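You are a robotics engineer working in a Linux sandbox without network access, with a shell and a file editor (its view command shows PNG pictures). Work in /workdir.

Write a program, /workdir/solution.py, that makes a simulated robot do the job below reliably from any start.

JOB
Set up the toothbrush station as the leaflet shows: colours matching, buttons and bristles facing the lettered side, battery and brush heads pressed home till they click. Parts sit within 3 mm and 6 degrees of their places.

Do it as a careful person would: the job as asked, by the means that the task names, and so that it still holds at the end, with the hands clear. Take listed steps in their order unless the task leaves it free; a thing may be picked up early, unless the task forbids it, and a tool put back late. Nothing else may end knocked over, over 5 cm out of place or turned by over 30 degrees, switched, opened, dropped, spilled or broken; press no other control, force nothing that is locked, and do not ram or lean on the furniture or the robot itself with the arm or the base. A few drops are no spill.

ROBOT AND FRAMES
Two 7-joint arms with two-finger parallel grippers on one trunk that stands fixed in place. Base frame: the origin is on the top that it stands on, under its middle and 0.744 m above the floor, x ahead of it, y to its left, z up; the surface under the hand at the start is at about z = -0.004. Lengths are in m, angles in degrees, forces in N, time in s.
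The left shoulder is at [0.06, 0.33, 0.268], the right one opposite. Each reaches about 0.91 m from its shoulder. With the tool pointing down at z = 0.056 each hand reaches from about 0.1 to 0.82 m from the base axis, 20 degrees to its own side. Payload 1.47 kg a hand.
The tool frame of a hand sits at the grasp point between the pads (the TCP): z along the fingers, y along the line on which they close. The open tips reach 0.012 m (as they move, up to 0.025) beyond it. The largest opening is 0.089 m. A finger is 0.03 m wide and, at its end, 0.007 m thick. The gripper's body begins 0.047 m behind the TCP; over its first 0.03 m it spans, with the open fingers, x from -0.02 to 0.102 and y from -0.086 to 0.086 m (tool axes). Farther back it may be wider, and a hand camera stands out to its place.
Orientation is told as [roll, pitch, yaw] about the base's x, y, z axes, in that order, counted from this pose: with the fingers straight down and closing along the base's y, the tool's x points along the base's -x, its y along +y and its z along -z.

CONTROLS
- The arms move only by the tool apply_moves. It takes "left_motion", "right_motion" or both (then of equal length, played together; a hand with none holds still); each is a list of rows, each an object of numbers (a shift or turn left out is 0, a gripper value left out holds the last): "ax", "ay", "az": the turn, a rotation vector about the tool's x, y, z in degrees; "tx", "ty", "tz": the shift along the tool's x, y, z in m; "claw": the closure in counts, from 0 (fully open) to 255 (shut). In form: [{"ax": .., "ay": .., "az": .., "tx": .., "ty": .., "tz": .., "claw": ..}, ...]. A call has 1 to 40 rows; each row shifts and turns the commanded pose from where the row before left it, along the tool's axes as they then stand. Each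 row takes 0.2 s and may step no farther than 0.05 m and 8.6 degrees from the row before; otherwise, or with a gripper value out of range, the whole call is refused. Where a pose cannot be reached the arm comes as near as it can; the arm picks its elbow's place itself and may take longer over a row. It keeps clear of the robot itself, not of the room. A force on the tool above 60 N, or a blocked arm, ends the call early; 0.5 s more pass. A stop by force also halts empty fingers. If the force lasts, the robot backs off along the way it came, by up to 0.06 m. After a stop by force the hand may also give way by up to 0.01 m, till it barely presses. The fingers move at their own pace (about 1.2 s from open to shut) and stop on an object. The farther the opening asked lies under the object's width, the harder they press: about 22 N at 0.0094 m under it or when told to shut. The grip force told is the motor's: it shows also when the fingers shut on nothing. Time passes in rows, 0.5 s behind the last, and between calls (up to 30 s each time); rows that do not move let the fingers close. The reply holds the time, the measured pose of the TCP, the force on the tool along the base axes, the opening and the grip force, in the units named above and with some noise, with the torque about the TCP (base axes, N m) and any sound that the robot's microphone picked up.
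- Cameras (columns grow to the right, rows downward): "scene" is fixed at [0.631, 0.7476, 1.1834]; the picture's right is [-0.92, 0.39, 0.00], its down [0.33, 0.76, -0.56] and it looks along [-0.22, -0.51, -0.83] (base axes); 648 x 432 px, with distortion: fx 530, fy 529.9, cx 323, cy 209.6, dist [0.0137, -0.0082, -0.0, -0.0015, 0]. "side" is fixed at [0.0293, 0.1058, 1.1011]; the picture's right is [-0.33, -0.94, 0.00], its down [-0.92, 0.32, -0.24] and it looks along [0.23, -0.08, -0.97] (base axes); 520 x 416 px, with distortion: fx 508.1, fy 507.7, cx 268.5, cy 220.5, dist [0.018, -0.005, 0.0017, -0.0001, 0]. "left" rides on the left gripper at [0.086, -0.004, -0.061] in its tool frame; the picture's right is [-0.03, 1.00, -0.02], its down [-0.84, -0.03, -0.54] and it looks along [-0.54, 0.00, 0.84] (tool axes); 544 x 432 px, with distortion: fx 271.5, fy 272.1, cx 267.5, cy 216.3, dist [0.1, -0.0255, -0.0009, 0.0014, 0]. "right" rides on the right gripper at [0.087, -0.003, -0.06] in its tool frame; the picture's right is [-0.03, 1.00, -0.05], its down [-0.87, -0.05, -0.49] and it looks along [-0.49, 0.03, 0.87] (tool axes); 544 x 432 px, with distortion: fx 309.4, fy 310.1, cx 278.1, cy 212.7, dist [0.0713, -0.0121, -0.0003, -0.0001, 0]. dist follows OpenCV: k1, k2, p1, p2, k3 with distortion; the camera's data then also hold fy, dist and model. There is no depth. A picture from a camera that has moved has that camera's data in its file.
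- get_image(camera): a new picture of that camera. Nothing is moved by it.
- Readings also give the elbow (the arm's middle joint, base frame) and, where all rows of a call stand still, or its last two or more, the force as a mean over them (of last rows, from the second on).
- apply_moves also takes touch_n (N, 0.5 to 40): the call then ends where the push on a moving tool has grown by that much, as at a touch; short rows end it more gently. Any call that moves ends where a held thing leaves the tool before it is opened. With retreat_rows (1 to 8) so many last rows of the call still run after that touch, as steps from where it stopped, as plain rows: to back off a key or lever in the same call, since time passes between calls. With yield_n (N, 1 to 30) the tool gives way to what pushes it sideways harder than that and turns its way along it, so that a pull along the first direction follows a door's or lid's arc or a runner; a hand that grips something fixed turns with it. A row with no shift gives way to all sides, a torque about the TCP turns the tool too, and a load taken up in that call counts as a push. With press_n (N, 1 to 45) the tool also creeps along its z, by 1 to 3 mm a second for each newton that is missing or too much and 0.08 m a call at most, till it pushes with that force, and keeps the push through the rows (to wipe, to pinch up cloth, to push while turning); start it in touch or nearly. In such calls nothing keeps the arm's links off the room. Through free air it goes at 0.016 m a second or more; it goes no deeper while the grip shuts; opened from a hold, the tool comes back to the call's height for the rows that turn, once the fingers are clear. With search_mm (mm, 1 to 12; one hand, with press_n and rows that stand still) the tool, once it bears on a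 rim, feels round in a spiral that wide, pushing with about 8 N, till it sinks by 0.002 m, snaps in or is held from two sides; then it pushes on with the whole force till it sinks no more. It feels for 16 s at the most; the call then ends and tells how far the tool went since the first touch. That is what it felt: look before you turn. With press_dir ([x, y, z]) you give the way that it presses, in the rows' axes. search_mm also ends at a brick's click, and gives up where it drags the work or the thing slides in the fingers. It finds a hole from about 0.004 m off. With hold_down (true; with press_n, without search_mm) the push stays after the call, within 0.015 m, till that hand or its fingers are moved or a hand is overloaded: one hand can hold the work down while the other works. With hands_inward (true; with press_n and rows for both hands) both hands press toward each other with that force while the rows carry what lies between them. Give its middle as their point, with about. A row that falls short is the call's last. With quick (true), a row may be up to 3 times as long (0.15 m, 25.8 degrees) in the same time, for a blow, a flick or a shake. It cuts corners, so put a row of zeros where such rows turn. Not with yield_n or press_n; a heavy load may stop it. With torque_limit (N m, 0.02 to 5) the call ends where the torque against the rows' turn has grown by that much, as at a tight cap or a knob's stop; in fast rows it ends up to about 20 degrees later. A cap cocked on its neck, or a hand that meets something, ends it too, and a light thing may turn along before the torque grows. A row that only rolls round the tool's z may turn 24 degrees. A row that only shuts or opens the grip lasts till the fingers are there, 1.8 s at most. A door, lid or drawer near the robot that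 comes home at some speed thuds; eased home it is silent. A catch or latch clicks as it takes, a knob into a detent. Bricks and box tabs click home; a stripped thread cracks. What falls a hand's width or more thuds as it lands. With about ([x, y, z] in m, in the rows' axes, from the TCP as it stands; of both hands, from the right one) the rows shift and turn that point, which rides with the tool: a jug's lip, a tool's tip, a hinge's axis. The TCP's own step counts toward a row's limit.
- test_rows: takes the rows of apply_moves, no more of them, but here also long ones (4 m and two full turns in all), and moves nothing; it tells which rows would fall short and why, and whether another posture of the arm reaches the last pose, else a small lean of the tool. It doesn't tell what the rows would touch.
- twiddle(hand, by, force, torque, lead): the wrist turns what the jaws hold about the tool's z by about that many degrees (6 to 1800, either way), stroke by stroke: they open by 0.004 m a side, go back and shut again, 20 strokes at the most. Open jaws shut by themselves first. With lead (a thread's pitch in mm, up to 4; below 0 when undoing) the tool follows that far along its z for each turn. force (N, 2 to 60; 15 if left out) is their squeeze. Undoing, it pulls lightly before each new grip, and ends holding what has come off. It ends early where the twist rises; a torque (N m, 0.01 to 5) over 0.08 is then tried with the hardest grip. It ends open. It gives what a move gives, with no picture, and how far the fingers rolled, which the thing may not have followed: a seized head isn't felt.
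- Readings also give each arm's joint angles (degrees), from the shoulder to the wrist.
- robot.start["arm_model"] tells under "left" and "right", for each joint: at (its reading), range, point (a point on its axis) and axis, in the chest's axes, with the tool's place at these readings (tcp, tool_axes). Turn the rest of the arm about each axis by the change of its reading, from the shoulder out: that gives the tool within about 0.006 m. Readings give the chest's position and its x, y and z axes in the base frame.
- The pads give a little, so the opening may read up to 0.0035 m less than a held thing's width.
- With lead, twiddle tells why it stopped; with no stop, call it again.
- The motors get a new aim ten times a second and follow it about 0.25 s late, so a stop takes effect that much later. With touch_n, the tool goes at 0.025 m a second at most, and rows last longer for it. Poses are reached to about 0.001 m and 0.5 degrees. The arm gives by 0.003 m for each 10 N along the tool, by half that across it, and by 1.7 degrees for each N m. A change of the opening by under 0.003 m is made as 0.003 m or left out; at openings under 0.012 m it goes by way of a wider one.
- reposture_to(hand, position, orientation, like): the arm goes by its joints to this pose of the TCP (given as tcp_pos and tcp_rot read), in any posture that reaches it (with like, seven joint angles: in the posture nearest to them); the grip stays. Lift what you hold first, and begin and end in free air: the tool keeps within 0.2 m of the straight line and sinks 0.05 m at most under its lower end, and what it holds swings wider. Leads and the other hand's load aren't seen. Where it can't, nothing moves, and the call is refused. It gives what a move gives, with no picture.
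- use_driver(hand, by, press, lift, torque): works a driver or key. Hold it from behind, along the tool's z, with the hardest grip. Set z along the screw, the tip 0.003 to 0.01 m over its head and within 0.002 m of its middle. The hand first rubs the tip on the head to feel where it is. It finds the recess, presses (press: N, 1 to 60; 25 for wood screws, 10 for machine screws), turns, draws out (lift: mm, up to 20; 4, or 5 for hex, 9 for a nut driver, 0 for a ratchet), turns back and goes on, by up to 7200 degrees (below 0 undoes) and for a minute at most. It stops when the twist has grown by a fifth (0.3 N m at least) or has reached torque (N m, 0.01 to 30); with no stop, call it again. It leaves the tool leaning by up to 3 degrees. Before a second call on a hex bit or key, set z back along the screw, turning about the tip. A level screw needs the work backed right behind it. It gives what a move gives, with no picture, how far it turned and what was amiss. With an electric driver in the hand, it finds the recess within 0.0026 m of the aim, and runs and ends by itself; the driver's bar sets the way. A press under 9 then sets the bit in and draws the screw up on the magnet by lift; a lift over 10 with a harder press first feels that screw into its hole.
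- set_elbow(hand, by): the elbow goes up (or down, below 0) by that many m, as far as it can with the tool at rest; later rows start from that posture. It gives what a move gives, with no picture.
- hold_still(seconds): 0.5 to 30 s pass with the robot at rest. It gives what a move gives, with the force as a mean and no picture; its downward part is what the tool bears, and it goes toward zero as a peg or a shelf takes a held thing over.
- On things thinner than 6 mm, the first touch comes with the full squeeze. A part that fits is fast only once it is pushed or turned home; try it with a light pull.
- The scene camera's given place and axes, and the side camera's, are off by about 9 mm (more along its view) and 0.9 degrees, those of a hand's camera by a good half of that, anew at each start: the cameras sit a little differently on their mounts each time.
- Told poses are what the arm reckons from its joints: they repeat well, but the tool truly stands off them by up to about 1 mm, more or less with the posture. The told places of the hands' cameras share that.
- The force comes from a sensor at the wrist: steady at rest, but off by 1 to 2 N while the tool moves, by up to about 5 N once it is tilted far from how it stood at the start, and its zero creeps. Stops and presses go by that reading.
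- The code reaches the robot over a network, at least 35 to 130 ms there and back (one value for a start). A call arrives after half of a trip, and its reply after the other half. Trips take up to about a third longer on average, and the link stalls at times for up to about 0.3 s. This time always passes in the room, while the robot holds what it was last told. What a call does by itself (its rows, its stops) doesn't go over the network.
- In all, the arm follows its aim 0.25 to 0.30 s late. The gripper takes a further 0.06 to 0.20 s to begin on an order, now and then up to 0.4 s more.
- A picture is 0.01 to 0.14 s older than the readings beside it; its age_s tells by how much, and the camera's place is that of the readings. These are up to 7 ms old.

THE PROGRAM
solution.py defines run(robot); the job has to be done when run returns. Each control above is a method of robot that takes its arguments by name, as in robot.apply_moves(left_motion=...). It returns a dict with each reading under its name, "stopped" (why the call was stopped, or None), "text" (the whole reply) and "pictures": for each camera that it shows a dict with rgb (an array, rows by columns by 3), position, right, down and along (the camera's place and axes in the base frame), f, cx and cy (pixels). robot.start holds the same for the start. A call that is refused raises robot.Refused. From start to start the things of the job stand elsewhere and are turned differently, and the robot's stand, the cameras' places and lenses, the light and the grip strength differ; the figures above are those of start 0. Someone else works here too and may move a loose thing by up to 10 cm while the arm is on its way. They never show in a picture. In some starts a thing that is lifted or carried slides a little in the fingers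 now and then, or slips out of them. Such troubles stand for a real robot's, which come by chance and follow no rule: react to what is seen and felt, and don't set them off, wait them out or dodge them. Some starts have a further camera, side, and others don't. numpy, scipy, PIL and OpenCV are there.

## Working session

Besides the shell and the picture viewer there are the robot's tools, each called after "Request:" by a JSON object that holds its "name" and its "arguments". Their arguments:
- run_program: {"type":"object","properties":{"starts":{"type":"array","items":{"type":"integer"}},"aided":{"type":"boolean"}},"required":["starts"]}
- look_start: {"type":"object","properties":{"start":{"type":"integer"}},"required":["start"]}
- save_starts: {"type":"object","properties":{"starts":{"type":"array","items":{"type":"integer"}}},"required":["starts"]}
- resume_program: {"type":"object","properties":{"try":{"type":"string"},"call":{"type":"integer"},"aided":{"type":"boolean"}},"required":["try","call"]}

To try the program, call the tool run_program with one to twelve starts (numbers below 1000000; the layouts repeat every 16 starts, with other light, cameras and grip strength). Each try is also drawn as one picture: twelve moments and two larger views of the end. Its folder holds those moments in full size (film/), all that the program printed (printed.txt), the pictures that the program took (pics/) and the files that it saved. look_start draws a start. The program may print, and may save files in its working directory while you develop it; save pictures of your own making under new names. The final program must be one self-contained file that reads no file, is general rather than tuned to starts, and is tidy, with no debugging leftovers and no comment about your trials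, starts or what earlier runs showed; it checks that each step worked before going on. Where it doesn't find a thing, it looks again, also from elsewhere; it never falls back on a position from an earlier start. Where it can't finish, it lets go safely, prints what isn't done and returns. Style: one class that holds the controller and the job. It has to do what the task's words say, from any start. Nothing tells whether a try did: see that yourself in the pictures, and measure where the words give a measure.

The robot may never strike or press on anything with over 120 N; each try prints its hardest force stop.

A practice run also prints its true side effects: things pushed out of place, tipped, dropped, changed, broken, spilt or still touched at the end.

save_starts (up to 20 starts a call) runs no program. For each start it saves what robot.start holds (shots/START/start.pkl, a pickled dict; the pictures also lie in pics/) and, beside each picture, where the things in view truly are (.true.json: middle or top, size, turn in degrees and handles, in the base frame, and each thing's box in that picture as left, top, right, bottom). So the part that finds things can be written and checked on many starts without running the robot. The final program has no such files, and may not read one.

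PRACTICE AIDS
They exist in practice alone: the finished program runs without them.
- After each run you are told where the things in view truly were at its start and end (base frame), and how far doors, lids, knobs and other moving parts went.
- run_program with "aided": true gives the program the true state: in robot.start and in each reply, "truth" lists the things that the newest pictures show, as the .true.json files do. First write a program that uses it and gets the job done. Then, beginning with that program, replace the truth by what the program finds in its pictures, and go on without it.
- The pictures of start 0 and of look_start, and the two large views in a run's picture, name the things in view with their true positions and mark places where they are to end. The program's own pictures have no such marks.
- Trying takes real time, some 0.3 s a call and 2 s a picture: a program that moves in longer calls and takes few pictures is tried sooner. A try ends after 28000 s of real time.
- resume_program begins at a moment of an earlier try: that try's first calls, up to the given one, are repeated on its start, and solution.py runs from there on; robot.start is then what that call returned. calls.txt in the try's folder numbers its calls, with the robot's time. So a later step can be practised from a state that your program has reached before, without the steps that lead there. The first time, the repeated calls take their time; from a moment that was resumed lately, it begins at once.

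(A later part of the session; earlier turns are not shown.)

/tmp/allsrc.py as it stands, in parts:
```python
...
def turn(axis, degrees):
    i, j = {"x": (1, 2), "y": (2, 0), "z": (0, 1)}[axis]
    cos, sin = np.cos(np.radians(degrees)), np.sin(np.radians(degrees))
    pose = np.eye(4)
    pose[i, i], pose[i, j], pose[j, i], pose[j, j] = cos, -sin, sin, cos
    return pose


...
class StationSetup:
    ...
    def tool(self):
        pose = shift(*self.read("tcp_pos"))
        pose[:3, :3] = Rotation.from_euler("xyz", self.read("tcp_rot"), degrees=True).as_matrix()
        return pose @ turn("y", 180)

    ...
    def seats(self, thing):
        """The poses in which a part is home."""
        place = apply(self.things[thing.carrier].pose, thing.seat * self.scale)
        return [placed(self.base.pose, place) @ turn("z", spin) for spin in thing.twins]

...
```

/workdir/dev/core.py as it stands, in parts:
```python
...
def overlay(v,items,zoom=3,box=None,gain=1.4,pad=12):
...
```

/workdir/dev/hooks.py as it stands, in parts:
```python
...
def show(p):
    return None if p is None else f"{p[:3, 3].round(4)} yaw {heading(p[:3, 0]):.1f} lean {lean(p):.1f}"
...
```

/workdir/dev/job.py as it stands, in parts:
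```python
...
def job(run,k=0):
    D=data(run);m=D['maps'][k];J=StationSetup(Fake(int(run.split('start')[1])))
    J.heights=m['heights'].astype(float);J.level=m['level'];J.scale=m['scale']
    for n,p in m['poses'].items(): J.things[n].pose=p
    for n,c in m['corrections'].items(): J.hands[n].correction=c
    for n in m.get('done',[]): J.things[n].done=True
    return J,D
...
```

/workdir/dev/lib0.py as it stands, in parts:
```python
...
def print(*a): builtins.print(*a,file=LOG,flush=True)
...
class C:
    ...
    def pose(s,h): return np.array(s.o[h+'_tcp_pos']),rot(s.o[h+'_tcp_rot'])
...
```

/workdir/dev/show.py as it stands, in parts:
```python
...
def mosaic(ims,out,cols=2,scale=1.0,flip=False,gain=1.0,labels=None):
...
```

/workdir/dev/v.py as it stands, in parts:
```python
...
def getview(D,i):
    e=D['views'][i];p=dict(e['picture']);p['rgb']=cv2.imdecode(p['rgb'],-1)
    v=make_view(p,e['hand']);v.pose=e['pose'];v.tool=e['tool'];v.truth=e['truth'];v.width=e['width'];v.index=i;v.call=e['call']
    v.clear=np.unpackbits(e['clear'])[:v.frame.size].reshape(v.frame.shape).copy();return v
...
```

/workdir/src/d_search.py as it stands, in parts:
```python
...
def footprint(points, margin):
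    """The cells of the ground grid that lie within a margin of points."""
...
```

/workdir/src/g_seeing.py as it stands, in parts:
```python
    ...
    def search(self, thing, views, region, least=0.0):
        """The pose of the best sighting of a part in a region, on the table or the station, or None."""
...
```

```bash
cd /workdir && head -c 29000 src/h_job.py
```

```text
    # ------------------------------------------------------------ choosing moves

    def seats(self, thing):
        """The poses in which a part is home."""
        place = apply(self.things[thing.carrier].pose, thing.seat * self.scale)
        return [placed(self.base.pose, place) @ turn("z", spin) for spin in thing.twins]

    def seat_of(self, thing, near):
        return max(self.seats(thing), key=lambda pose: np.sum(pose[:3, :3] * near[:3, :3]))

    def on_seat(self, thing, pose):
        """Tells whether a part with this pose stands in its seat or on its rim."""
        if pose is None or not self.things[thing.carrier].done or lean(pose) > 40:
            return False
        return np.hypot(*(pose - self.seat_of(thing, pose))[:2, 3]) < 0.006

    def picks(self, thing, room):
        """The grasps for which there is room, the best first; poorer kinds only for want of good ones."""
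        picks, holds = [], thing.holds
        kinds = [(0.008, 0, 0), (0.008, 0.007, 3), (0.008, -0.007, 3), (0.008, 0.012, 7), (0.008, -0.012, 7)]
        if lying := lean(thing.pose) > 45:
            length = thing.skin[:, 2].max()
            holds = length * np.array([0.55, 0.68, 0.42, 0.28, 0.5] if length > 0.06 else [0.5, 0.66])
            kinds.append((0.002, 0, 2))
        for (dip, edge, worse), (rank, hold) in itertools.product(kinds, enumerate(holds)):
            if worse and any(pick.cost < 5 for pick in picks):
                break
            options = list(grasps(thing, self.scale, hold, dip, edge))
            for width, play in itertools.product({round(grasp.width, 2) for grasp in options}, (0.018, 0.009)):
                group = [grasp for grasp in options if round(grasp.width, 2) == width]
                opening = min(group[0].width + play, WIDEST)
                costs, rolls = work_cost(room, self.hand.arm, [grasp.tool for grasp in group], opening)
                for grasp, cost, roll in zip(group, costs, rolls):
                    blind = 1.5 * ramp(abs(grasp.spin), 25, 75) * (len(thing.twins) == 1 and not lying)
                    cost += (worse + blind + (grasp.pitch / (40 if lying else 25)) ** 2 + 0.6 * rank
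                             + 14 * grasp.loss + 20 * width - 50 * (play - 0.018))
                    picks.append(altered(grasp, thing=thing, opening=opening, cost=cost, roll=roll,
                                         poses=[grasp.tool]))
            picks = self.ranked(picks)
        return picks

    def moves(self, thing, room, picks, goals):
        """Each pick paired with each goal of the part, with their cost."""
        moves = []
        for width in {round(pick.width, 3) for pick in picks}:
            group = [(pick, goal, goal @ inverse(thing.pose) @ pick.tool)
                     for pick in picks if round(pick.width, 3) == width for goal in goals]
            group = [option for option in group if points_down(option[2])]
            if group:
                costs, rolls = work_cost(room, self.hand.arm, [tool for _, _, tool in group], width + 0.009)
                moves += [altered(pick, goal=goal, poses=[pick.tool, tool],
                                  later=2 * ramp(np.hypot(goal[0, 3], 1.5 * goal[1, 3]), 0.45, 0.65),
                                  cost=pick.cost + cost + ((roll - pick.roll) / 200) ** 2)
                          for (pick, goal, tool), cost, roll in zip(group, costs, rolls)]
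        return moves

    def free_places(self, thing, room, rotation):
        """Poses on the table for a part that is tipped so, with much room and in good reach."""
        grid, shoulder = GROUND[::8, ::8].reshape(-1, 2), self.hand.arm.points[0, :2]
        grid = grid[(grid[:, 0] > 0.14) & (grid[:, 0] < 0.6) & (np.abs(grid[:, 1] - 0.64 * shoulder[1]) < 0.295)]
        free = room_left(room, np.c_[grid, np.full(len(grid), self.level + 0.015)], 0)
        merit = (free - 0.15 * np.abs(np.linalg.norm(grid - shoulder, axis=1) - 0.32)
                 - 0.08 * np.linalg.norm(grid - thing.pose[:2, 3], axis=1))
        merit[free < 0.055] = -1
        places = []
        while len(places) < 6 and merit.max() > -1:
            places.append((*grid[merit.argmax()], self.level))
            merit[np.linalg.norm(grid - places[-1][:2], axis=1) < 0.09] = -1
        return [resting(thing, turn("z", yaw) @ rotation, self.scale, place)
                for place in places for yaw in range(0, 360, 20)]

    def home_moves(self, thing):
        """The moves of a standing part into its seat; a box goes by its broad faces."""
        if lean(thing.pose) > 45:
            return []
        room, seats = self.room(thing), self.seats(thing)
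        picks = [pick for pick in self.picks(thing, room) if thing.spins != SQUARE or pick.width < 0.028]
        return self.moves(thing, room, picks[:500 // len(seats)], seats)

    def aside_moves(self, thing):
        """The moves of a part into the open, each with the cost that it leaves for later."""
        room, rotation = self.room(thing), levelled(thing)
        picks, places = self.picks(thing, room), self.free_places(thing, room, rotation)
        moves = self.moves(thing, room, picks[:10], places)
        if lean(rotation) < 45 or not picks:
            return moves
        upright = tipping(rotation[:3, 2 if lean(rotation) < 135 else 1]) @ rotation
        steep = [altered(grasp, cost=0, roll=0) for grasp in grasps(thing, self.scale, picks[0].hold)
                 if grasp.pitch in (-30, 53)]
        now, steep = ([pick for pick in group if points_down(upright @ inverse(thing.pose) @ pick.tool)]
                      for group in (picks, steep))
        next_picks = self.moves(thing, room, steep, places)
        for move in moves:
            move.later = 7 + 4 * thing.shifts + min([20] + [pick.cost for pick in next_picks if pick.goal is move.goal])
        return moves + self.moves(thing, room, now[:14], self.free_places(thing, room, upright))

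    def drag_moves(self, thing):
        """The ways to draw a part toward the open, with the fingertips on top of it."""
        def openness(way):
            passage = room_left(room, upper + np.linspace(0.25, 1, 4)[:, None, None] * way, 0).min(1)
            above = room_left(room, upper.mean(0) + way + np.outer((0.01, 0.04, 0.08), UP), 0)
            return 20 * passage.clip(max=0.004).mean() + above.mean()

        room, cloud = self.room(thing), self.cloud(thing)
        upper, top = (cloud[cloud[:, 2] > z] for z in (cloud[:, 2].mean(), cloud[:, 2].max() - MM))
        way = max(np.vstack([around(np.radians(ALL_ROUND), length, 0) for length in (0.02, 0.04)]), key=openness)
        tools = [shift(*top.mean(0)) @ turn("z", heading(way)) @ tool for tool in touches()]
        costs = work_cost(room, self.hand.arm, tools, 0)[0]
        return [Record(poses=[tool, shift(*way) @ tool], cost=cost + ((180 - lean(tool)) / 30) ** 2)
                for tool, cost in zip(tools, costs)]

    def best_move(self, planner, thing):
        """The best move that a planner finds, or None; changes hands where that is worth it."""
        working, plans = self.hand, []
        for self.hand in sorted(self.hands.values(), key=lambda hand: hand is not working):
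            change = 3 * (self.hand is not working)
            if not (plans and plans[0][0] < change) and (moves := self.ranked(planner(thing))):
                plans.append((moves[0].total + change, self.hand.name, moves))
        self.hand = working
        for _, name, moves in sorted(plans):
            self.use(name)
            if move := self.first_reachable(moves):
                return move
        return None

    def blockers(self, thing, pose):
        """The parts that leave too little room to grip a part at this pose, the uppermost first."""
        def tightness(stacks):
            away = sum(stacks, [])
            picks = self.picks(altered(thing, pose=pose), self.room(thing, *away))
            return (picks[0].cost if picks else 80) + sum(5 + 3 * other.done for other in away)

        def reach(stack):
            return np.hypot(*(self.cloud(stack[-1]).mean(0) - apply(pose, thing.skin.mean(0)))[:2])

        stacks = [[top for top in self.parts if top.done and top.carrier == other.name] + [other]
                  for other in self.others(thing, self.base) if other.carrier == "base" or not other.done]
        stacks = [stack for stack in stacks if reach(stack) < 0.12 and not any(part.clicked for part in stack)
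                  and not (stack[-1].name == thing.carrier and self.on_seat(thing, pose))]
        if not stacks or (now := tightness([])) < 6:
            return []
        least = tightness(stacks)
        for stack in sorted(stacks, key=reach, reverse=True):
            fewer = [other for other in stacks if other is not stack]
            if (cost := tightness(fewer) if fewer else now) < least:
                stacks, least = fewer, cost
        return sum(stacks, []) if least < now else []

    # ------------------------------------------------------------ handling parts

    def seize(self, pick):
        """Grips a part after a last look at it."""
        thing, tips = pick.thing, apply(pick.tool, UP * tip_reach(pick.width))
        rise = self.cloud(thing)[:, 2].max() - tips[2] + 0.02
        note("PLAN", thing.name, "cost", round(pick.cost, 1), "pitch", pick.pitch, "spin", round(pick.spin), "open", round(pick.opening, 3), show(getattr(pick, "goal", None)))
        self.grip(pick.opening)
        self.travel(raised(pick.tool, rise), [pick.tool])
        turning = 3 * (thing.twins != ALL_ROUND or lean(thing.pose) > 45)
        fit = self.fit([self.look()], thing, thing.pose, (1.5, 1.5, 0, 0, 0, turning))
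        if fit.quality < 0.3:
            thing.missed.append(self.cloud(thing).mean(0))
            raise RuntimeError(f"the {thing.name} is no longer where it was")
        tool = fit.pose @ inverse(thing.pose) @ pick.tool
        thing.pose = fit.pose
        thing.cramped |= pick.cost > 10
        self.hand.failures.append((pick.tool, 5))  # until it has worked
        if np.ptp(self.cloud(thing)[:, 2]) < 0.01:
            self.go(raised(tool, rise - 0.008), raised(tool, 0.003), touch_n=6)
            self.lower(raised(tool, -0.006), 2.5)
            self.go(raised(self.hand.aim, 0.001 + tip_reach(pick.width) - tip_reach(pick.opening)))
        else:
            self.go(raised(tool, rise - 0.008), tool, touch_n=6)
        self.grip(0)
        note("gripped", round(pick.width, 4), self.opening())
        if not -0.007 < self.opening() - pick.width < 0.005 or self.opening() < 0.003:
            raise RuntimeError(f"the fingers did not close on the {thing.name}")
        self.hand.failures.pop()
        thing.cramped = False
        pose = inverse(placed(tool, self.tool()[:3, 3])) @ thing.pose
        pose = shift(y=-apply(pose, UP * pick.hold * self.scale)[1]) @ pose
        self.load = Record(thing=thing, pose=pose, origin=thing.pose, width=self.opening(), rise=rise)

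    def take(self, pick):
        """Grips a part and lifts it clear."""
        self.seize(pick)
        thing = pick.thing
        thing.done = False
        self.go(raised(self.hand.aim, 0.03 + thing.entry * self.on_seat(thing, thing.pose)))

    def let_go(self):
        """Opens the fingers a little and draws them up from the part."""
        load, self.load = self.load, None
        load.thing.pose, load.thing.merit = self.tool() @ load.pose, np.inf
        self.grip(load.width + 0.013)
        self.go(raised(self.hand.aim, load.rise))

    def lower(self, goal, force):
        """Goes slowly toward a pose, until it bears with a force, and eases off."""
        self.follow(stepped([self.hand.aim, goal], 0.0015, 1), touch_n=force)
        if self.tool()[2, 3] - self.hand.aim[2, 3] > 0.002:
            self.follow([self.tool()])

    def watch_load(self, view):
        """Sees how the load sits in the fingers, where it may have slid."""
        load, yaw = self.load, heading(view.tool[:3, 1]) - 90
        pads, before = apply(inverse(load.pose), UP * 0.015), view.tool @ load.pose
        rolls = 3 * (load.thing.spins == ALL_ROUND != load.thing.twins)
        fit, *others = (self.fit([view], load.thing, before, (along, 0.7, down, 0, tilt, rolls), pads, yaw)
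                        for along, down, tilt in ((1, 0, 0), (0, 4, 4), (6, 0, 0)))
        for other in others:
            if other.quality > fit.quality + 0.13 and apart(before, other.pose)[0] > 0.0025:
                fit = other
        if fit.quality > 0.15:
            load.pose = inverse(view.tool) @ fit.pose

    def set_down(self, goal):
        """Puts the load on the table, in a given pose."""
        tool = goal @ inverse(self.load.pose)
        self.travel(raised(tool, 0.045), [tool])
        self.watch_load(self.look())
        tool = goal @ inverse(self.load.pose)
        self.follow([raised(tool, 0.035), raised(tool, 0.012)], touch_n=4)
        self.lower(raised(tool, -0.005), 2.5)
        self.let_go()

    def drag(self, thing, first, last):
        """Bears lightly on a part with the shut fingertips and draws it along."""
        self.grip(0)
        self.travel(raised(first, 0.01) @ shift(z=-0.02), [first, last])
        self.hand.failures.append((first, 5))
        self.go(raised(first, 0.008), touch_n=4)
        self.lower(raised(first, -0.006), 3)
        bearing, way = raised(self.tool(), -0.0015), last @ inverse(first)
        self.follow(stepped([self.hand.aim, bearing, way @ bearing], 0.004, 1))
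        thing.pose = way @ thing.pose
        self.go(raised(self.hand.aim, 0.012), raised(self.hand.aim, 0.02) @ shift(z=-0.02))

    def set_aside(self, thing):
        """Moves a part that has just been located into the open."""
        if move := self.best_move(self.aside_moves, thing):
            self.take(move)
            thing.shifts = (thing.shifts + 1) * (lean(move.goal) > 45)
            self.set_down(move.goal)
        elif thing.cramped and (move := self.best_move(self.drag_moves, thing)):
            self.drag(thing, *move.poses)
        else:
            thing.cramped = True
            raise RuntimeError(f"there is no room to take the {thing.name}")

    def make_room(self, thing):
        """Sets aside what is in a part's way, and else, or before that goes back, the part itself."""
        others = self.blockers(thing, thing.pose) or self.blockers(thing, self.seats(thing)[0])
        for other in others + [thing] * (not others or any(other.done for other in others)):
            if others and not self.on_seat(other, other.pose):
                self.locate(other)
            self.set_aside(other)

    def align(self, thing):
        """Looks at the load and at its seat; returns the pose of the tool that seats it."""
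        view, carrier = self.look(), self.things[thing.carrier]
        self.watch_load(view)
        spread = (2, 2, 0, 0, 0, 0.5) if carrier is self.base else (1, 1, 0, 0, 0, 0)
        under = self.fit([view], carrier, carrier.pose, spread, thing.seat * self.scale)
        if under.quality < 0.22 and under.share > 0.1:
            self.upset = True
            raise RuntimeError(f"the seat of the {thing.name} has moved")
        carrier.pose = under.pose
        return self.seat_of(thing, view.tool @ self.load.pose) @ inverse(self.load.pose)

    def peck(self, thing, tool, offsets):
        """Lowers the load, each time a little elsewhere; tells whether it got past the rim."""
        gap = thing.entry * self.scale + 0.002
        for along, across in offsets:
            aim = shift(*(along * np.cross(tool[:3, 1], UP) + across * tool[:3, 1]) * MM) @ tool
            self.go(raised(self.hand.aim, 0.002), raised(aim, gap + 0.003))
            self.lower(raised(aim, -0.003), 4)
            gap = self.tool()[2, 3] - tool[2, 3]
            note("GAP", thing.name, (along, across), round(gap * 1000, 1))
            if gap < thing.inside * self.scale or self.clicked:
                if gap > 0.002 and not thing.clicks:
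                    self.lower(raised(self.hand.aim, -gap - 0.003), 5)
                return True
        return False

    def feel_round(self, thing, tool):
        """Bears lightly on a rim and feels round for the way in; tells whether the load sank in."""
        self.play([{"tx": 0.0}] * 8, press_n=8, search_mm=4, press_dir=(-self.hand.aim[2, :3]).tolist())
        self.arrived(self.tool())
        note("GAP2", thing.name, ((self.tool() - tool)[:3, 3] * 1000).round(1))
        return self.tool()[2, 3] - tool[2, 3] < thing.inside * self.scale or self.clicked

    def press_home(self, thing, tool):
        """Presses straight down, ever harder, till a part clicks or the tool is past a pose."""
        first, start, rest = self.hand.aim, self.tool(), self.read("wrist_force")
        for _ in range(25):
            force = self.read("wrist_force") - rest
            if self.clicked or force[2] > FIRM or self.tool()[2, 3] < tool[2, 3] - 0.005:
                break
            aside = force[:2] * GIVE / 2 - (self.tool() - start)[:2, 3]
            aim = shift(*aside, -min((FIRM + 4 - force[2]) * GIVE, 0.003)) @ self.hand.aim
            self.play(rows_through([self.hand.aim, aim]))
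            self.hand.aim = self.tool() if self.reading["stopped"] else aim
        note("PRESS", self.clicked, (self.read("wrist_force") - rest).round(), ((self.tool() - tool)[:3, 3] * 1000).round(1))
        is_home = not self.load and force[2] > FIRM and abs(self.tool()[2, 3] - tool[2, 3]) < 0.002
        thing.clicked = self.clicked or is_home
        self.follow([raised(first, self.tool()[2, 3] - first[2, 3])])

    def press_on_top(self, thing):
        """Presses a part home with the shut fingertips."""
        top = apply(self.seat_of(thing, thing.pose), UP * thing.skin[:, 2].max() * self.scale)
        yaw = heading(-self.hand.aim[:3, 0])
        turns = np.array(list(itertools.product((0, -90, 90, 180), (0, -15, 15))))
        tools = [tool_pose(top, yaw + spin, pitch) @ shift(z=-tip_reach(0)) for spin, pitch in turns]
        costs = work_cost(self.room(thing), self.hand.arm, tools, 0)[0] + np.abs(turns) @ (0.01, 0.2)
        tool = tools[costs.argmin()]
        self.travel(raised(tool, 0.03), [tool])
        self.grip(0)
        self.clicked = False
        self.lower(raised(tool, -0.003), 3)
        self.press_home(thing, tool)
        self.go(raised(tool, 0.03))

    def insert(self, thing, goal):
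        """Brings the load over its seat, lowers it in and presses it home if it has to click."""
        hover = thing.entry * self.scale + 0.011
        tool = goal @ inverse(self.load.pose)
        self.travel(raised(tool, hover), [tool])
        self.clicked = False
        for offsets in PECKS:
            tool = self.align(thing)
            if apart(raised(tool, hover), self.tool())[0] > 0.0025:
                self.go(raised(tool, hover))
                tool = self.align(thing)
            if self.peck(thing, tool, offsets) or (offsets is PECKS[-1] and self.feel_round(thing, tool)):
                break
            self.go(raised(self.hand.aim, 0.008), raised(tool, hover))
        else:
            raise RuntimeError(f"the {thing.name} does not go in")
        if thing.clicks:
            self.press_home(thing, tool)
        self.let_go()

    def straighten(self, thing):
        """Turns a seated handle till it faces the front; if it has its head, then by that."""
        held = next((other for other in self.parts if other.clicked and other.carrier == thing.name), thing)
        change = placed(self.seat_of(thing, thing.pose), thing.pose[:3, 3]) @ inverse(thing.pose)
        pick = self.first_reachable(self.picks(held, self.room(held)))
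        if pick is None:
            raise RuntimeError(f"there is no room to turn the {thing.name}")
        self.seize(pick)
        self.go(change @ self.hand.aim)
        self.let_go()

    # ------------------------------------------------------------ checking

    def judge(self, views, thing):
        """Finds a part on its seat in some views and tells whether it is down in it."""
        thing.done = True  # so that it is fitted along with its carrier
        self.refit(views, self.base, (2, 2, 0, 0, 0, 0.5))
        if thing.carrier != "base":
            self.refit(views, self.things[thing.carrier], (1, 1, 0, 0, 0, 0))
        seat = self.seats(thing)[0]
        first = faced([self.uncovered(view, thing, seat) for view in views], thing, seat, self.scale)
        starts = [first, raised(first, thing.entry / 3), raised(first, thing.entry)]
        starts += [seat @ turn("z", yaw) for yaw in range(30, 360, 30) if thing.spins == OPPOSITE]
        fits = [self.fit(views, thing, start, (1.5, 1.5, 2, 1, 1, 6 * (thing.twins != ALL_ROUND)))
                for start in starts]
        fit = max(fits, key=lambda fit: fit.quality + 0.05 * (fit is fits[0]))
        if fit.quality < 0.4 and not thing.clicked:
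            starts = [raised(seat, 0.004) @ turn("z", toward) @ turn("y", slant) @ turn("z", -toward)
                      for slant in (10, 20, 30) for toward in range(0, 360, 30)]
            askew = best_fit(self.fit(views, thing, start, (2, 2, 2, 5, 5, 0)) for start in starts)
            fit = askew if askew.quality > max(0.45, fit.quality + 0.2) else fit
        off = (fit.pose - seat)[:3, 3]
        note("CHECK", thing.name, round(fit.quality, 2), (off * 1000).round(1), round(lean(fit.pose), 1), round(wrap(heading(fit.pose[:3, 0]) - heading(seat[:3, 0])), 1))
        if fit.quality < 0.33:
            thing.pose = shift(*seat[:2, 3] + 0.01, self.level)
            return False
        proud = off[2] > (0.0025 if thing.clicks else 0.004)
        is_down = np.hypot(*off[:2]) < 0.0028 and lean(fit.pose) < 4 and not proud
        thing.pose = placed(squared(fit.pose), (*fit.pose[:2, 3], seat[2, 3])) if is_down else fit.pose
        return is_down

    def inspect(self, thing):
        """Looks whether a part is home, in doubt a second time; tells how far it is turned amiss."""
        views = []
        for farther in (0.0, 0.04):
            thing.pose = self.seats(thing)[0]
            views += self.close_views(thing, farther)
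            thing.done = self.judge(views, thing) and thing.clicked == thing.clicks
            if thing.clicked and not thing.done:
                thing.pose, thing.done = self.seats(thing)[0], True
            amiss = apart(thing.pose, self.seat_of(thing, thing.pose))[1]
            if thing.done and (amiss < 3.5 or thing.spins != ALL_ROUND or len(thing.twins) > 1):
                return 0.0
        return amiss * thing.done

    def check(self, thing):
        """Inspects a part; in its seat it is turned to the front or pressed home, if need be."""
        for _ in range(2):
            amiss = self.inspect(thing)
            gap = (thing.pose - self.seats(thing)[0])[2, 3]
            if amiss:
                self.straighten(thing)
            elif thing.clicks and not thing.clicked and self.on_seat(thing, thing.pose) and gap < thing.inside:
                self.press_on_top(thing)
            else:
                return
        thing.done = self.inspect(thing) < 6 and thing.done

    def review(self):
        """Finds the station again and checks what stands loose on it."""
        middle = apply(self.base.pose, UP * 0.03)
        self.use_nearer(middle)
        yaw = heading(-self.hand.aim[:3, 0])
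        views = [self.look_at(middle, 0.38, yaw + spin, 20) for spin in (0, 60, -60)]
        self.refit(views, self.base, (6, 6, 0, 0, 0, 3), [find_base(views, self.level)])
        for thing in self.parts:
            if thing.done and thing.carrier == "base" and not thing.clicked:
                self.check(thing)
        self.upset, self.finished = False, not self.undone()

    # ------------------------------------------------------------ the job

    def free_hand(self):
        """After a step has gone wrong: puts any load down in the open and lifts the hand."""
        if self.load:
            self.go(raised(self.hand.aim, np.clip(0.3 - self.hand.aim[2, 3], 0.001, 0.04)))
            thing, room = self.load.thing, self.room()
            thing.pose = self.hand.aim @ self.load.pose
            hold = Record(tool=self.hand.aim, width=self.load.width, cost=0, roll=self.read("joint angles")[6])
            move = self.first_reachable(
                self.moves(thing, room, [hold], self.free_places(thing, room, levelled(thing))))
            self.set_down(move.goal if move else self.load.origin)
        else:
            self.grip(self.opening() + 0.012)
            self.follow([raised(self.hand.aim, np.clip(0.3 - self.hand.aim[2, 3], 0.001, 0.06))])

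    def recover(self, thing):
        """Finds a part that has fallen, and takes it off the station if it lies there."""
        station = footprint(self.cloud(self.base), 0.004)
        if thing.pose is not None and (footprint(self.cloud(thing), 0.12) & station).any():
            self.upset = True
            if self.on_seat(thing, thing.pose):
                self.check(thing)
        if not self.on_seat(thing, thing.pose):
            self.locate(thing)
        if (footprint(self.cloud(thing), 0) & station).any() and not self.on_seat(thing, thing.pose):
            self.make_room(thing)
        else:
            self.dropped = None

    def move_on(self, thing):
        """Finds a part and makes the next move toward its seat."""
        if not self.on_seat(thing, thing.pose):
            self.locate(thing)
        if self.on_seat(thing, thing.pose):
            self.check(thing)
            if thing.done or not self.on_seat(thing, thing.pose):
                return
        move = self.best_move(self.home_moves, thing)
        if move is None or (move.cost > 8 and self.blockers(thing, thing.pose)):
            self.make_room(thing)
            return
        self.take(move)
        self.insert(thing, move.goal)
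        self.check(thing)

    def undone(self):
        return [thing for thing in self.parts if not thing.done]

    def step(self):
        """Does the next thing that is to do."""
        keep_state(self)
        if self.trouble:
            self.free_hand()
            self.trouble = None
        if not self.ready:
            self.get_ready()
        elif self.dropped:
            self.recover(self.dropped)
        elif self.upset or not self.undone():
            self.review()
        else:
            self.move_on(self.undone()[0])

    def attempt(self, action):
        try:
            action()
        except (RuntimeError, self.robot.Refused) as trouble:
            note("TROUBLE", trouble, where())
            self.trouble = str(trouble)

    def run(self):
        fewest, fruitless = len(self.parts), 0
        while not self.finished and fruitless < 20:
            self.variation = (0, 0, 1, -1, 0.5, -0.5)[fruitless % 6]
            self.attempt(self.step)
            fruitless = 0 if len(self.undone()) < fewest else fruitless + 1
            fewest = min(fewest, len(self.undone()))
        if self.undone():
            print("Not done:", ", ".join(thing.name for thing in self.undone()), f"({self.trouble})")
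        if self.trouble:
            self.attempt(self.free_hand)
        self.attempt(self.park)


def run(robot):
    StationSetup(robot).run()
```

```bash
cd /workdir && tail -c +29001 src/h_job.py; cat dev/build.py dev/hooks.py dev/job.py
```

```text
import glob,sys,re
s=''.join(open(f).read() for f in sorted(glob.glob('/workdir/src/[a-y]_*.py')))
if len(sys.argv)>1 and sys.argv[1]=='final':
    s=''.join(l for l in s.splitlines(True) if not re.match(r'\s*(note|keep_\w+)\(',l))
else: s+=open('/workdir/dev/hooks.py').read()
if len(sys.argv)>2: s=s.replace('_CHAOS = {}','_CHAOS = dict('+sys.argv[2]+')')
compile(s,'solution.py','exec');open('/workdir/solution.py','w').write(s);print(s.count('\n'),'lines')


# ---- development hooks
import pickle as _pickle, time as _time, traceback as _tb
np.set_printoptions(precision=4, suppress=True, linewidth=220)
_LOG = open("log.txt", "w"); _D = dict(views=[], fits=[], maps=[]); _S = Record(t=0, n=0, truth={}, last=None, t0=_time.time())
def note(*a):
    print(f"[{_S.n} {_S.t:.0f}]", *a, file=_LOG, flush=True)
def where():
    import sys
    return ">".join(f.name for f in _tb.extract_tb(sys.exc_info()[2]))
def show(p):
    return None if p is None else f"{p[:3, 3].round(4)} yaw {heading(p[:3, 0]):.1f} lean {lean(p):.1f}"
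def keep_view(job, view):
    view.index = len(_D["views"])
    p = dict(_S.last["pictures"][view.hand]); p["rgb"] = cv2.imencode(".png", np.asarray(p["rgb"], np.uint8))[1]
    _D["views"].append(dict(picture=p, hand=view.hand, pose=view.pose, tool=view.tool, width=job.opening(), call=_S.n, truth=_S.last.get("truth"), clear=np.packbits(view.clear > 0)))
    for x in _S.last.get("truth") or []:
        old = _S.truth.setdefault(x["name"], [])
        if not any(np.abs(np.array(x["centre"]) - o["centre"]).max() < 0.0015 and abs(wrap(x["yaw"] - o["yaw"])) < 2 for o in old[-8 if "head" in x["name"] or "bin" in x["name"] else -1:]):
            old.append(x); note("   truth", x["name"], x["centre"], x["yaw"], x["tilt"])
def keep_fit(job, views, thing, solids, before, after, fit):
    _D["fits"].append(dict(views=[v.index for v in views], name=thing.name, solids=[vars(s) for s in solids], before=before, pose=after, quality=fit.quality, scale=job.scale))
    d = untwist(inverse(before) @ after)
    note("  fit", len(_D["fits"]) - 1, thing.name, [v.index for v in views], f"q {fit.quality:.2f} sh {fit.share:.2f}", "d", ((after - before)[:3, 3] * 1000).round(1), np.degrees(d[3:]).round(1), show(after))
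def keep_map(job):
    _D["maps"].append(dict(heights=job.heights.astype(np.float16), level=job.level, scale=job.scale, call=_S.n, done=[k for k, t in job.things.items() if t.done], poses={k: t.pose for k, t in job.things.items()}, corrections={k: h.correction for k, h in job.hands.items()}))
def keep_state(job):
    import zlib
    _D.setdefault("states", {})[_S.n] = zlib.compress(_pickle.dumps(dict(
        job={k: v for k, v in vars(job).items() if k in ("scale", "level", "trouble", "ready", "upset", "out_of_reach")}, heights=job.heights.astype(np.float16),
        hand=job.hand.name, dropped=job.dropped and job.dropped.name, load=job.load and dict(vars(job.load), thing=job.load.thing.name), hands=job.hands,
        things={k: {a: getattr(t, a) for a in ("pose", "done", "clicked", "missed", "fell", "merit", "shifts", "cramped") if hasattr(t, a)} for k, t in job.things.items()},
        reading={k: v for k, v in job.reading.items() if k not in ("pictures", "truth")})))
    note("STATE")
def load_state(job, blob):
    import zlib
    s = _pickle.loads(zlib.decompress(blob)); vars(job).update(s["job"]); job.heights = s["heights"].astype(float); job.hands = s["hands"]; job.hand = job.hands[s["hand"]]
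    job.dropped = s["dropped"] and job.things[s["dropped"]]; job.load = s["load"] and Record(**dict(s["load"], thing=job.things[s["load"]["thing"]])); job.reading = s["reading"]
    for k, t in s["things"].items(): vars(job.things[k]).update(t)
_RESUME = None
_CHAOS = {}
class _Spy:
    def __init__(s, r): s.r = r; s.start = r.start; s.Refused = r.Refused
    def __getattr__(s, name):
        def call(**k):
            _S.n += 1
            key = next((a for a in k if a.endswith("_motion")), None); job = _S.job; chaos = False
            if _CHAOS and name == "apply_moves" and job.load and len(k[key]) > 4 and len(k) == 1 and job.load.thing.name not in _S.spared:
                _S.spared.add(job.load.thing.name)
                if _S.rng.random() < _CHAOS.get(job.load.thing.name.split()[-1], 0):
                    n = int(_S.rng.integers(0, len(k[key]))); rows = [dict(r) for r in k[key][:n + 3]]; chaos = True
                    rows[n]["claw"] = max(0, int(255 * (1 - (job.load.width + 0.005) / WIDEST)))
                    note("CHAOS", job.load.thing.name, n, len(k[key]))
                    k[key] = rows[:33] + [{"tx": 0.0}] * 5 + [{"claw": 255}]
            try: o = getattr(s.r, name)(**k)
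            except s.r.Refused as e:
                note("REFUSED", name, e); raise
            if chaos: o["stopped"] = "chaos"
            _S.last = o; _S.t = o.get("time", _S.t)
            if name == "test_rows":
                if "short" in o["text"]: note("   test", o["text"][:200])
            elif name != "get_image":
                h = k.get("hand") or ("left" if "left_motion" in k else "right")
                extra = {a: b for a, b in o.items() if not a.startswith(("left", "right", "chest", "stopped in")) and a not in ("text", "time", "truth", "pictures", "arm_model") and b}
                note("    .", name[:5], h[0], len(k.get(h + "_motion", [])), {a: b for a, b in k.items() if a in ("touch_n", "press_n", "search_mm", "yield_n")} or "", o[h + "_tcp_pos"], o[h + "_tcp_rot"], "F", o[h + "_wrist_force"], "w", o[h + "_gripper_width"], "q", np.round(o[h + "_joint angles"]).astype(int), str(extra).replace("the force on the tool changed by as much as was asked; the commanded pose now lies on the row's line, as far along as the tool got", "TOUCH").replace("; the commanded pose is now the measured one", ";=")[:400] if extra else "")
            return o
        return call
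def run(robot):
    spy = _Spy(robot)
    if _RESUME:
        import zlib
        spy.start, blob, _S.n = min(_pickle.loads(_RESUME), key=lambda r: sum(np.abs(np.subtract(_pickle.loads(zlib.decompress(r[1]))["reading"][h + "_tcp_pos"], robot.start[h + "_tcp_pos"])).sum() for h in SIDES))
    job = _S.job = StationSetup(spy); _S.spared = set(); _S.rng = np.random.default_rng(0 if _RESUME else int(np.sum(robot.start["pictures"]["left"]["rgb"])))
    if _RESUME: load_state(job, blob)
    try: job.run()
    except Exception:
        note("CRASH", _tb.format_exc()); raise
    finally:
        note("END real", round(_time.time() - _S.t0), "cpu", round(_time.process_time()), "undone", [t.name for t in job.parts if not t.done])
        _pickle.dump(_D, open("data.pkl", "wb"))
from t17 import *
import core
core.note=lambda *a:print(*a);core.show=lambda p:None if p is None else f"{p[:3, 3].round(4)} yaw {heading(p[:3, 0]):.1f} lean {lean(p):.1f}"
core.keep_fit=core.keep_map=core.keep_view=lambda *a:None
class Fake:
    Refused=KeyError
    def __init__(s,n): s.start=pickle.load(open(f'/workdir/shots/{n%16}/start.pkl','rb'))
    def test_rows(s,**k): return dict(text='ok')
def job(run,k=0):
    D=data(run);m=D['maps'][k];J=StationSetup(Fake(int(run.split('start')[1])))
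    J.heights=m['heights'].astype(float);J.level=m['level'];J.scale=m['scale']
    for n,p in m['poses'].items(): J.things[n].pose=p
    for n,c in m['corrections'].items(): J.hands[n].correction=c
    for n in m.get('done',[]): J.things[n].done=True
    return J,D
import zlib
def state(run,call):
    D=data(run);J=StationSetup(Fake(int(run.split('start')[1])))
    s=pickle.loads(zlib.decompress(D['states'][call]));vars(J).update(s['job']);J.heights=s['heights'].astype(float);J.hands=s['hands'];J.hand=J.hands[s['hand']]
    J.dropped=s['dropped'] and J.things[s['dropped']];J.load=s['load'] and Record(**dict(s['load'],thing=J.things[s['load']['thing']]));J.reading=s['reading']
    for k,t in s['things'].items(): vars(J.things[k]).update(t)
    return J,D
```

```bash
cd /workdir/dev && cat t45.py; echo ------; cat t56.py; echo -----; cat t41.py; echo -----; cat t17.py core.py ed.py v.py tr.sh l.sh
```

```text
# redo logged close searches for heads, with lying allowed; distance to the nearest true head
from job import *
import os,re
core.note=lambda *a:None
n=0;t0=time.time()
for run,first,step in (('016_start16',277,2),('016_start23',250,1),('016_start25',140,1)):
    d='/workdir/runs/'+run;J,D=job(run,-1);J.ready=True;out=[]
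    for t in J.parts[:-3]: t.pose=J.seats(t)[0];t.done=True
    for t in J.parts[-3:]: t.pose=None;t.fell=True;t.done=False
    L=sorted({(int(m[1]),int(m[2])) for m in re.finditer(r"search \w+ handle's head \[(\d+), (\d+)\]",open(d+'/log.txt').read()) if int(m[1])>=first})[::step]
    for ids in L:
        V=[getview(D,i) for i in ids];T=[x for i in range(ids[0]-6,min(ids[1]+3,len(D['views']))) for x in D['views'][i]['truth'] if 'head' in x['name']]
        ray=V[0].tool[:3,:3]@turn('y',-28)[:3,2];c=V[0].pose[:3,3]+ray*(0.02-V[0].pose[2,3])/ray[2]
        p=J.search(t,V,footprint(c[None],0.16));n+=1
        if p is None: out.append(f"{ids[0]}:None");continue
        m=apply(p,np.array([0,-.002,.0405])*J.scale);x=min(T,key=lambda x:np.linalg.norm(m-x['centre'])) if T else dict(centre=np.zeros(3),tilt=0)
        out.append(f"{ids[0]}:{np.linalg.norm(m-x['centre'])*1e3:.0f}mm/{t.merit:.2f}/{lean(p):.0f}({x['tilt']})")
    print(run,*out,flush=True)
print(n,time.time()-t0)
------
from t52 import *
P=pickle.load(open('decked.pkl','rb'))
SETS={'019_start18':[[137,138],[148,149],[155,156,157,158,159,160],[169,170],[171,172],[170,171,176,182],[148,171],[168,175]],'019_start22':[[134,135],[137,138],[139,140],[141,142],[143,144,145,146,147,148,149,150],[138,139,134]],'019_start31':[[133,134],[141,142],[143,144],[145,146],list(range(147,155)),[157,158],[159,160],[161,162],[141,159,162,133]]}
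for run,call,c in DECKED:
    D=data(run);J,D=state(run,max(k for k in D['states'] if k<=call));t=J.dropped or J.undone()[0];t.pose=None;t.fell=True;c=apply(P[run],UP*.04*J.scale);out=[];t0=time.time()
    J.things["pink handle's head"].pose=J.things["pink handle's head"].pose if run!='019_start18' else None
    for ids in SETS[run]:
        p=J.search(t,[getview(D,i) for i in ids],footprint(c[None],.15))
        out.append(f"{ids[0]}:"+('None' if p is None else f"{t.merit:.2f}({np.linalg.norm(apply(p,UP*.04*J.scale)-c)*1e3:.0f},{wrap(heading(p[:3,2])-heading(P[run][:3,2])):.0f})"))
    print(run,*out,round(time.time()-t0),flush=True)
-----
# redo logged close searches of parts and compare with the truth
from job import *
import os,re
core.note=lambda *a:None
n=0;t0=time.time()
for d in sorted(glob.glob('/workdir/runs/'+sys.argv[1])):
    if not os.path.exists(d+'/data.pkl'): continue
    run=os.path.basename(d);J,D=job(run,-1);J.ready=True;out=[]
    for m in re.finditer(r'search ('+sys.argv[2]+r') \[(\d+), (\d+)\] ([\d.]+) (.*)',open(d+'/log.txt').read()):
        t=J.things[m[1]];ids=[int(m[2]),int(m[3])];T=[x for i in ids for x in D['views'][i]['truth'] if model(x) is P[m[1]]]
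        if not T: continue
        x=T[-1];c=np.array(x['centre']);p=J.search(t,[getview(D,i) for i in ids],footprint(c[None],0.17));n+=1
        dy=0 if p is None else wrap(len(t.twins)*(x['yaw']-heading(p[:3,0])))/len(t.twins)*(len(t.twins)<3)
        out.append(f"{ids[0]}:"+('None' if p is None else f"{np.linalg.norm(apply(p,UP*t.skin[:,2].max()/2*J.scale)-c)*1e3:.0f}mm{dy:+.0f}"+('L'*int(lean(p)>20))+'FLIP'*any((f['before'][:3,2]@p[:3,2])<0 for f in D['fits'] if f['name']==m[1] and f['views']==[ids[1]+1])))
    print(run,*out,flush=True)
print(n,time.time()-t0)
-----
from v import *
import core
P={t.name:t for t in make_parts()}
def model(x):
    n=x['name']
    for k,m in (('battery','battery'),('timer','timer'),('floss','floss'),('cup','cup'),('head',"blue handle's head")):
        if k in n: return P[m]
    if 'handle' in n or 'collar' in n: return P[n.split()[0]+' '+n.split()[-1]]
def true_pose(x,s):
    t=model(x);return shift(*x['centre'])@turn('z',x['yaw'])@shift(z=-t.skin[:,2].max()/2*s)
def masked(D,i,s):
    v=getview(D,i)
    seen={}
    for j in range(i+1):
        for x in D['views'][j]['truth']:
            if model(x) and ('head' not in x['name'] or j==i): seen[x['name']+(str(x['centre']) if 'head' in x['name'] else '')]=x
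    for x in seen.values():
        sk=model(x).skin
        if 'handle' in x['name'] and x['centre'][2]<0.105: sk=sk[sk[:,2]>0.022]
        blank(v,v.clear,apply(true_pose(x,s),sk*s),4)
    return v
if __name__=='__main__':
  core.BASE=BASE=BASE+[altered(s,colour='grey') for s in SEAT_WALLS]
  for run,first in (('009_start12',22),('009_start1',23)):
    D=data(run);m=D['maps'][0];s=m['scale']
    fs=[f for f in D['fits'] if f['name']=='base' and f['views'][0]>=first]
    ids=sorted({i for f in fs for i in f['views']})
    vs=[masked(D,i,s) for i in ids]
    r=calibrate(vs,fs[0]['pose'],s,m['corrections'])
    r=calibrate(vs,r.pose,r.scale,r.corrections)
    print(run,len(vs),'level',m['level'],r.pose[:3,3],heading(r.pose[:3,0]),s,r.scale,r.quality)
    for h in SIDES:
        for c in (m['corrections'][h],r.corrections[h]): u=untwist(c);print('  ',h,(u[:3]*1000).round(1),np.degrees(u[3:]).round(2))
    out=[]
    for v in vs:
        f=fit_pose([v],BASE,r.pose,r.scale,(2,2,2,0,0,.3),apply(inverse(r.pose),v.tool[:3,3])*[1,1,0])
        if f.share>.25: out.append(f"{v.index}{v.hand[0]} {((f.pose-r.pose)[:3,3]*1000).round(1)} {f.quality:.2f}")
    print('; '.join(out))
import sys,glob,pickle,time
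sys.path.insert(0,'/workdir/dev')
open('/tmp/allsrc.py','w').write(''.join(open(_f).read() for _f in sorted(glob.glob('/workdir/src/[a-y]_*.py'))));exec(compile(open('/tmp/allsrc.py').read(),'/tmp/allsrc.py','exec'))
from show import mosaic
from truth import truth
np.set_printoptions(precision=4,suppress=True,linewidth=200)
def load(run):
    vs=[]
    for p in pickle.load(open(f'/workdir/runs/{run}/shots.pkl','rb')):
        v=make_view(p,p['cam']);v.tag=p['tag'];v.o=o=p['o'];h=v.hand;v.truth=p['truth']
        v.tools={}
        for k in SIDES:
            T=shift(*o[k+'_tcp_pos']);T[:3,:3]=Rotation.from_euler('xyz',o[k+'_tcp_rot'],degrees=True).as_matrix()@np.diag([-1,1,-1]);v.tools[k]=T
        v.tool=v.tools[h];v.width=o[h+'_gripper_width'];vs.append(v)
    return vs
def overlay(v,items,zoom=3,box=None,gain=1.4,pad=12):
    allp=[]
    for solids,pose,scale in items:
        eye=apply(inverse(pose),v.pose[:3,3])/scale
        p=outline(solids,eye,max(0.8*MM,np.linalg.norm(eye)/v.lens[0,0]*2.0))[0]
        px,d=project(v,apply(pose,p*scale));allp.append(px[d>0.01])
    px=np.vstack(allp);H,W=v.image.shape[:2]
    if box is None: box=[int(np.clip(px[:,0].min()-pad,0,W-20)),int(np.clip(px[:,1].min()-pad,0,H-20)),int(np.clip(px[:,0].max()+pad,20,W)),int(np.clip(px[:,1].max()+pad,20,H))]
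    if box=='full': box=[0,0,W,H]
    im=v.image[box[1]:box[3],box[0]:box[2]]
    if zoom<0: zoom=-zoom/max(im.shape[:2])
    im=cv2.resize(np.clip(im*gain,0,255).astype(np.uint8),None,fx=zoom,fy=zoom,interpolation=cv2.INTER_CUBIC)
    for x,y in np.clip((px-box[:2]+0.5)*zoom-0.5,-1e4,1e4): cv2.circle(im,(int(round(x)),int(round(y))),1 if zoom>2 else 0,(0,255,255),-1)
    return im
from scipy.spatial import cKDTree
def shape_rows(prof,make,par,pose,scale,keys):
    v=prof.view;eye=apply(inverse(pose),v.pose[:3,3])/scale;sp=max(1.2*MM,2.5*np.linalg.norm(eye)/v.lens[0,0])
    cols=[]
    for k in keys:
        q=dict(par);q[k]+=1e-3
        P=np.concatenate([p+s.at for s in make(Record(**q)) for p,n in CONTOURS[s.form](s,eye-s.at,sp)])
        P=apply(pose,P*scale);d,i=cKDTree(P).query(prof.points)
        cols.append(np.where(d<1e-5,np.sum((P[i]-prof.points)*prof.pull,1)/1e-3,0))
    return np.array(cols).T
def fit_shape(groups,make,par,fixed=(),free=(2,2,0,0,0,3),its=5):
    """groups: list of [views,pose,scale]"""
    keys=[k for k in par if k not in fixed];par=dict(par)
    for it in range(its):
        profs=[];rows=[]
        for gi,(views,pose,scale) in enumerate(groups):
            for v in views:
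                p=border_profiles(v,make(Record(**par)),pose,scale,3*MM)
                if p is None: continue
                profs.append(p);rows.append(np.hstack([shape_rows(p,make,par,pose,scale,keys)]+[motion_rows(p,pose[:3,3])*(g==gi) for g in range(len(groups))]))
        sp=np.r_[[1.0]*len(keys),np.tile(np.r_[np.array(free[:3])*MM,np.radians(free[3:])],len(groups))]
        st=settle(profs,rows,sp,sp*0,sp*0,(3,2,1.5) if it<2 else (1.5,1,1))
        for k,d in zip(keys,st): par[k]+=d
        for gi,g in enumerate(groups):
            s=st[len(keys)+6*gi:][:6];g[1]=placed(twist(s)@g[1],g[1][:3,3]+s[:3])
    w=np.concatenate([nearest_borders(p,r@st,1.0)[1] for p,r in zip(profs,rows)])
    print({k:round(float(x),2) for k,x in par.items()},'q',round(w.mean(),3))
    return par
def darkmask(v): v.clear=v.frame*(1-cv2.dilate(cv2.morphologyEx((v.image.max(2)<45).astype(np.uint8),cv2.MORPH_OPEN,np.ones((25,25))),np.ones((11,11))))
RUNS=['005_start0','005_start3','005_start6','005_start8','005_start12','005_start13']
def survey(run):
    c=Record(**pickle.load(open('/workdir/dev/cal.pkl','rb'))[run]);bs=load(run);T={}
    for v in bs:
        v.pose=v.told@c.corrections[v.hand]
        for x in v.truth: T[(x['name'],tuple(x['centre']))]=x
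    return c,bs,list(T.values())
def crop(v,p,r=40,zoom=3,gain=1.4):
    px,d=project(v,np.array([p]));x,y=px[0]
    if d[0]<0 or not sample(v.frame,px)[0,0]: return None
    return cv2.resize(np.clip(cv2.getRectSubPix(v.image,(2*r,2*r),(float(x),float(y)))*gain,0,255).astype(np.uint8),None,fx=zoom,fy=zoom,interpolation=cv2.INTER_CUBIC)
def sub(path,*pairs):
    p='/workdir/'+path;s=open(p).read()
    for a,b in zip(pairs[::2],pairs[1::2]):
        assert s.count(a)==1,(s.count(a),a)
        s=s.replace(a,b)
    open(p,'w').write(s)
def between(path,start,end,new):
    p='/workdir/'+path;s=open(p).read()
    a=s.index(start);b=s.index(end,a+1)
    open(p,'w').write(s[:a]+new+s[b:])
# viewer: python dev/v.py RUN fits 3 4 5 | views 10 11 | map 0
import sys
sys.path.insert(0,'/workdir/dev')
from core import *
def data(run):
    d=sorted(glob.glob(f'/workdir/runs/{run}'))[-1]
    return pickle.load(open(d+'/data.pkl','rb'))
def getview(D,i):
    e=D['views'][i];p=dict(e['picture']);p['rgb']=cv2.imdecode(p['rgb'],-1)
    v=make_view(p,e['hand']);v.pose=e['pose'];v.tool=e['tool'];v.truth=e['truth'];v.width=e['width'];v.index=i;v.call=e['call']
    v.clear=np.unpackbits(e['clear'])[:v.frame.size].reshape(v.frame.shape).copy();return v
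def fit_images(run,ids,size=380):
    D=data(run);ims=[];lab=[]
    for k in ids:
        f=D['fits'][k]
        for i in f['views']:
            v=getview(D,i);v.image=v.image*np.where(v.clear[...,None]>0,1,np.array([1,.85,.7],np.float32))
            box=None
            if f['name']=='base':
                x,y=project(v,apply(v.tool,UP*0.05))[0].astype(int);box=[max(x-110,0),max(y-110,0),x+110,y+80]
            ims.append(overlay(v,[([Record(**s) for s in f['solids']],f['pose'],f['scale'])],zoom=-size,pad=25,box=box));lab.append(f"{k}/{i} {f['name']} {f['quality']:.2f}")
    return ims,lab
if __name__=='__main__' and ':' in sys.argv[1]:
    ims=[];lab=[]
    for a in sys.argv[1:]:
        r,ids=a.split(':');i,l=fit_images(r.replace('_','_start'),map(int,ids.split(',')));ims+=i;lab+=l
    mosaic(ims,'/workdir/viz/v.png',cols=min(4,len(ims)),labels=lab)
elif __name__=='__main__':
    D=data(sys.argv[1]);ims=[];lab=[];mode=sys.argv[2];ids=[int(a) for a in sys.argv[3:]]
    if mode=='fits': pass
    elif mode=='views':
        mosaic([getview(D,i).image for i in ids],'/workdir/viz/v.png',cols=min(3,len(ids)),labels=ids,gain=1.3,scale=1 if len(ids)>1 else 2)
    elif mode=='map':
        m=D['maps'][ids[0]];im=np.dstack([np.clip(m['heights'].astype(float)*600+80*(m['heights']>0),0,255)]*3).astype(np.uint8)
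        for t in make_parts()+[Record(name='base',skin=skin(BASE,.005))]:
            if m['poses'][t.name] is not None: im[footprint(apply(m['poses'][t.name],t.skin*m['scale']),0.001)]=(0,255,0)
        mosaic([im.transpose(1,0,2)[::-1,::-1]],'/workdir/viz/v.png',cols=1,scale=1.6)
#!/bin/bash
# troubles of runs, repeats folded
for r in "$@"; do for d in /workdir/runs/$r; do echo -n "== $(basename $d): "; grep -E "TROUBLE|CHAOS|END|CRASH|Error" $d/log.txt | sed -E "s/^\[([0-9]+) [0-9]+\] TROUBLE/\1/; s/^.[0-9]+ [0-9]+. CHAOS/0 CHAOS/; s/[a-z_>]*check_grip//; s/attempt>(step>)?(move_on>)?//; s/locate>close_in>close_views>/L>/; s/ handle's head/-head/g; s/the //g; s/undone.*//; s/hand was stopped on its way/STOP/; s/ out of fingers//; s/is no longer where it was/moved/; s/there is //" | awk '{k=$0; sub(/^[0-9]+ /,"",k); if(k==p){n++}else{if(n)printf "(x%d)",n+1; printf " | %s",$0; n=0}; p=k}END{print ""}'; done; done
#!/bin/bash
# dev/l.sh RUN from to [grep -E pattern]
awk -F'[][ ]' -v a=$2 -v b=$3 '$2>=a && $2<=b' /workdir/runs/$1/log.txt | grep -v "travel" | grep -E "${4:-.}" | sed -E 's/ q \[[^]]*\]//; s/ +/ /g' | cut -c1-${W:-170}
```

```bash
cd /workdir/dev && cat > t57.py <<'E'
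# false lying heads
from job import *
core.note=lambda *a:None
run='016_start16';J,D=job(run,-1);J.ready=True
for t in J.parts[:-3]: t.pose=J.seats(t)[0];t.done=True
for t in J.parts[-3:]: t.pose=None;t.fell=True;t.done=False
ims=[];lab=[]
for a in (323,331,335,339,406,410):
    ids=(a,a+1);V=[getview(D,i) for i in ids]
    ray=V[0].tool[:3,:3]@turn('y',-28)[:3,2];c=V[0].pose[:3,3]+ray*(0.02-V[0].pose[2,3])/ray[2]
    p=J.search(t,V,footprint(c[None],0.16))
    print(a,core.show(p),t.merit)
    if p is not None:
        for v in V: ims.append(overlay(v,[(t.solids,p,J.scale)],zoom=-330,pad=50));lab.append(f"{v.index} {t.merit:.2f}")
mosaic(ims,'/workdir/viz/v.png',cols=4,labels=lab)
E
time python t57.py
```

```text
323 [0.5618 0.0795 0.0127] yaw -0.6 lean 90.0 1.0268570154612324
331 [ 0.5677 -0.0906  0.0033] yaw -179.3 lean 90.0 1.0728085808336205
335 [0.5825 0.2507 0.0127] yaw -8.1 lean 90.0 0.8986224929104325
339 [0.5636 0.0711 0.0127] yaw -0.2 lean 90.0 1.10165138849304
406 [0.5828 0.2526 0.0127] yaw -7.4 lean 90.0 1.0951270880482618
410 [0.5673 0.0628 0.0033] yaw 2.2 lean 90.0 1.148484881721033
real	1m2.219s
user	1m2.804s
sys	0m1.025s
```

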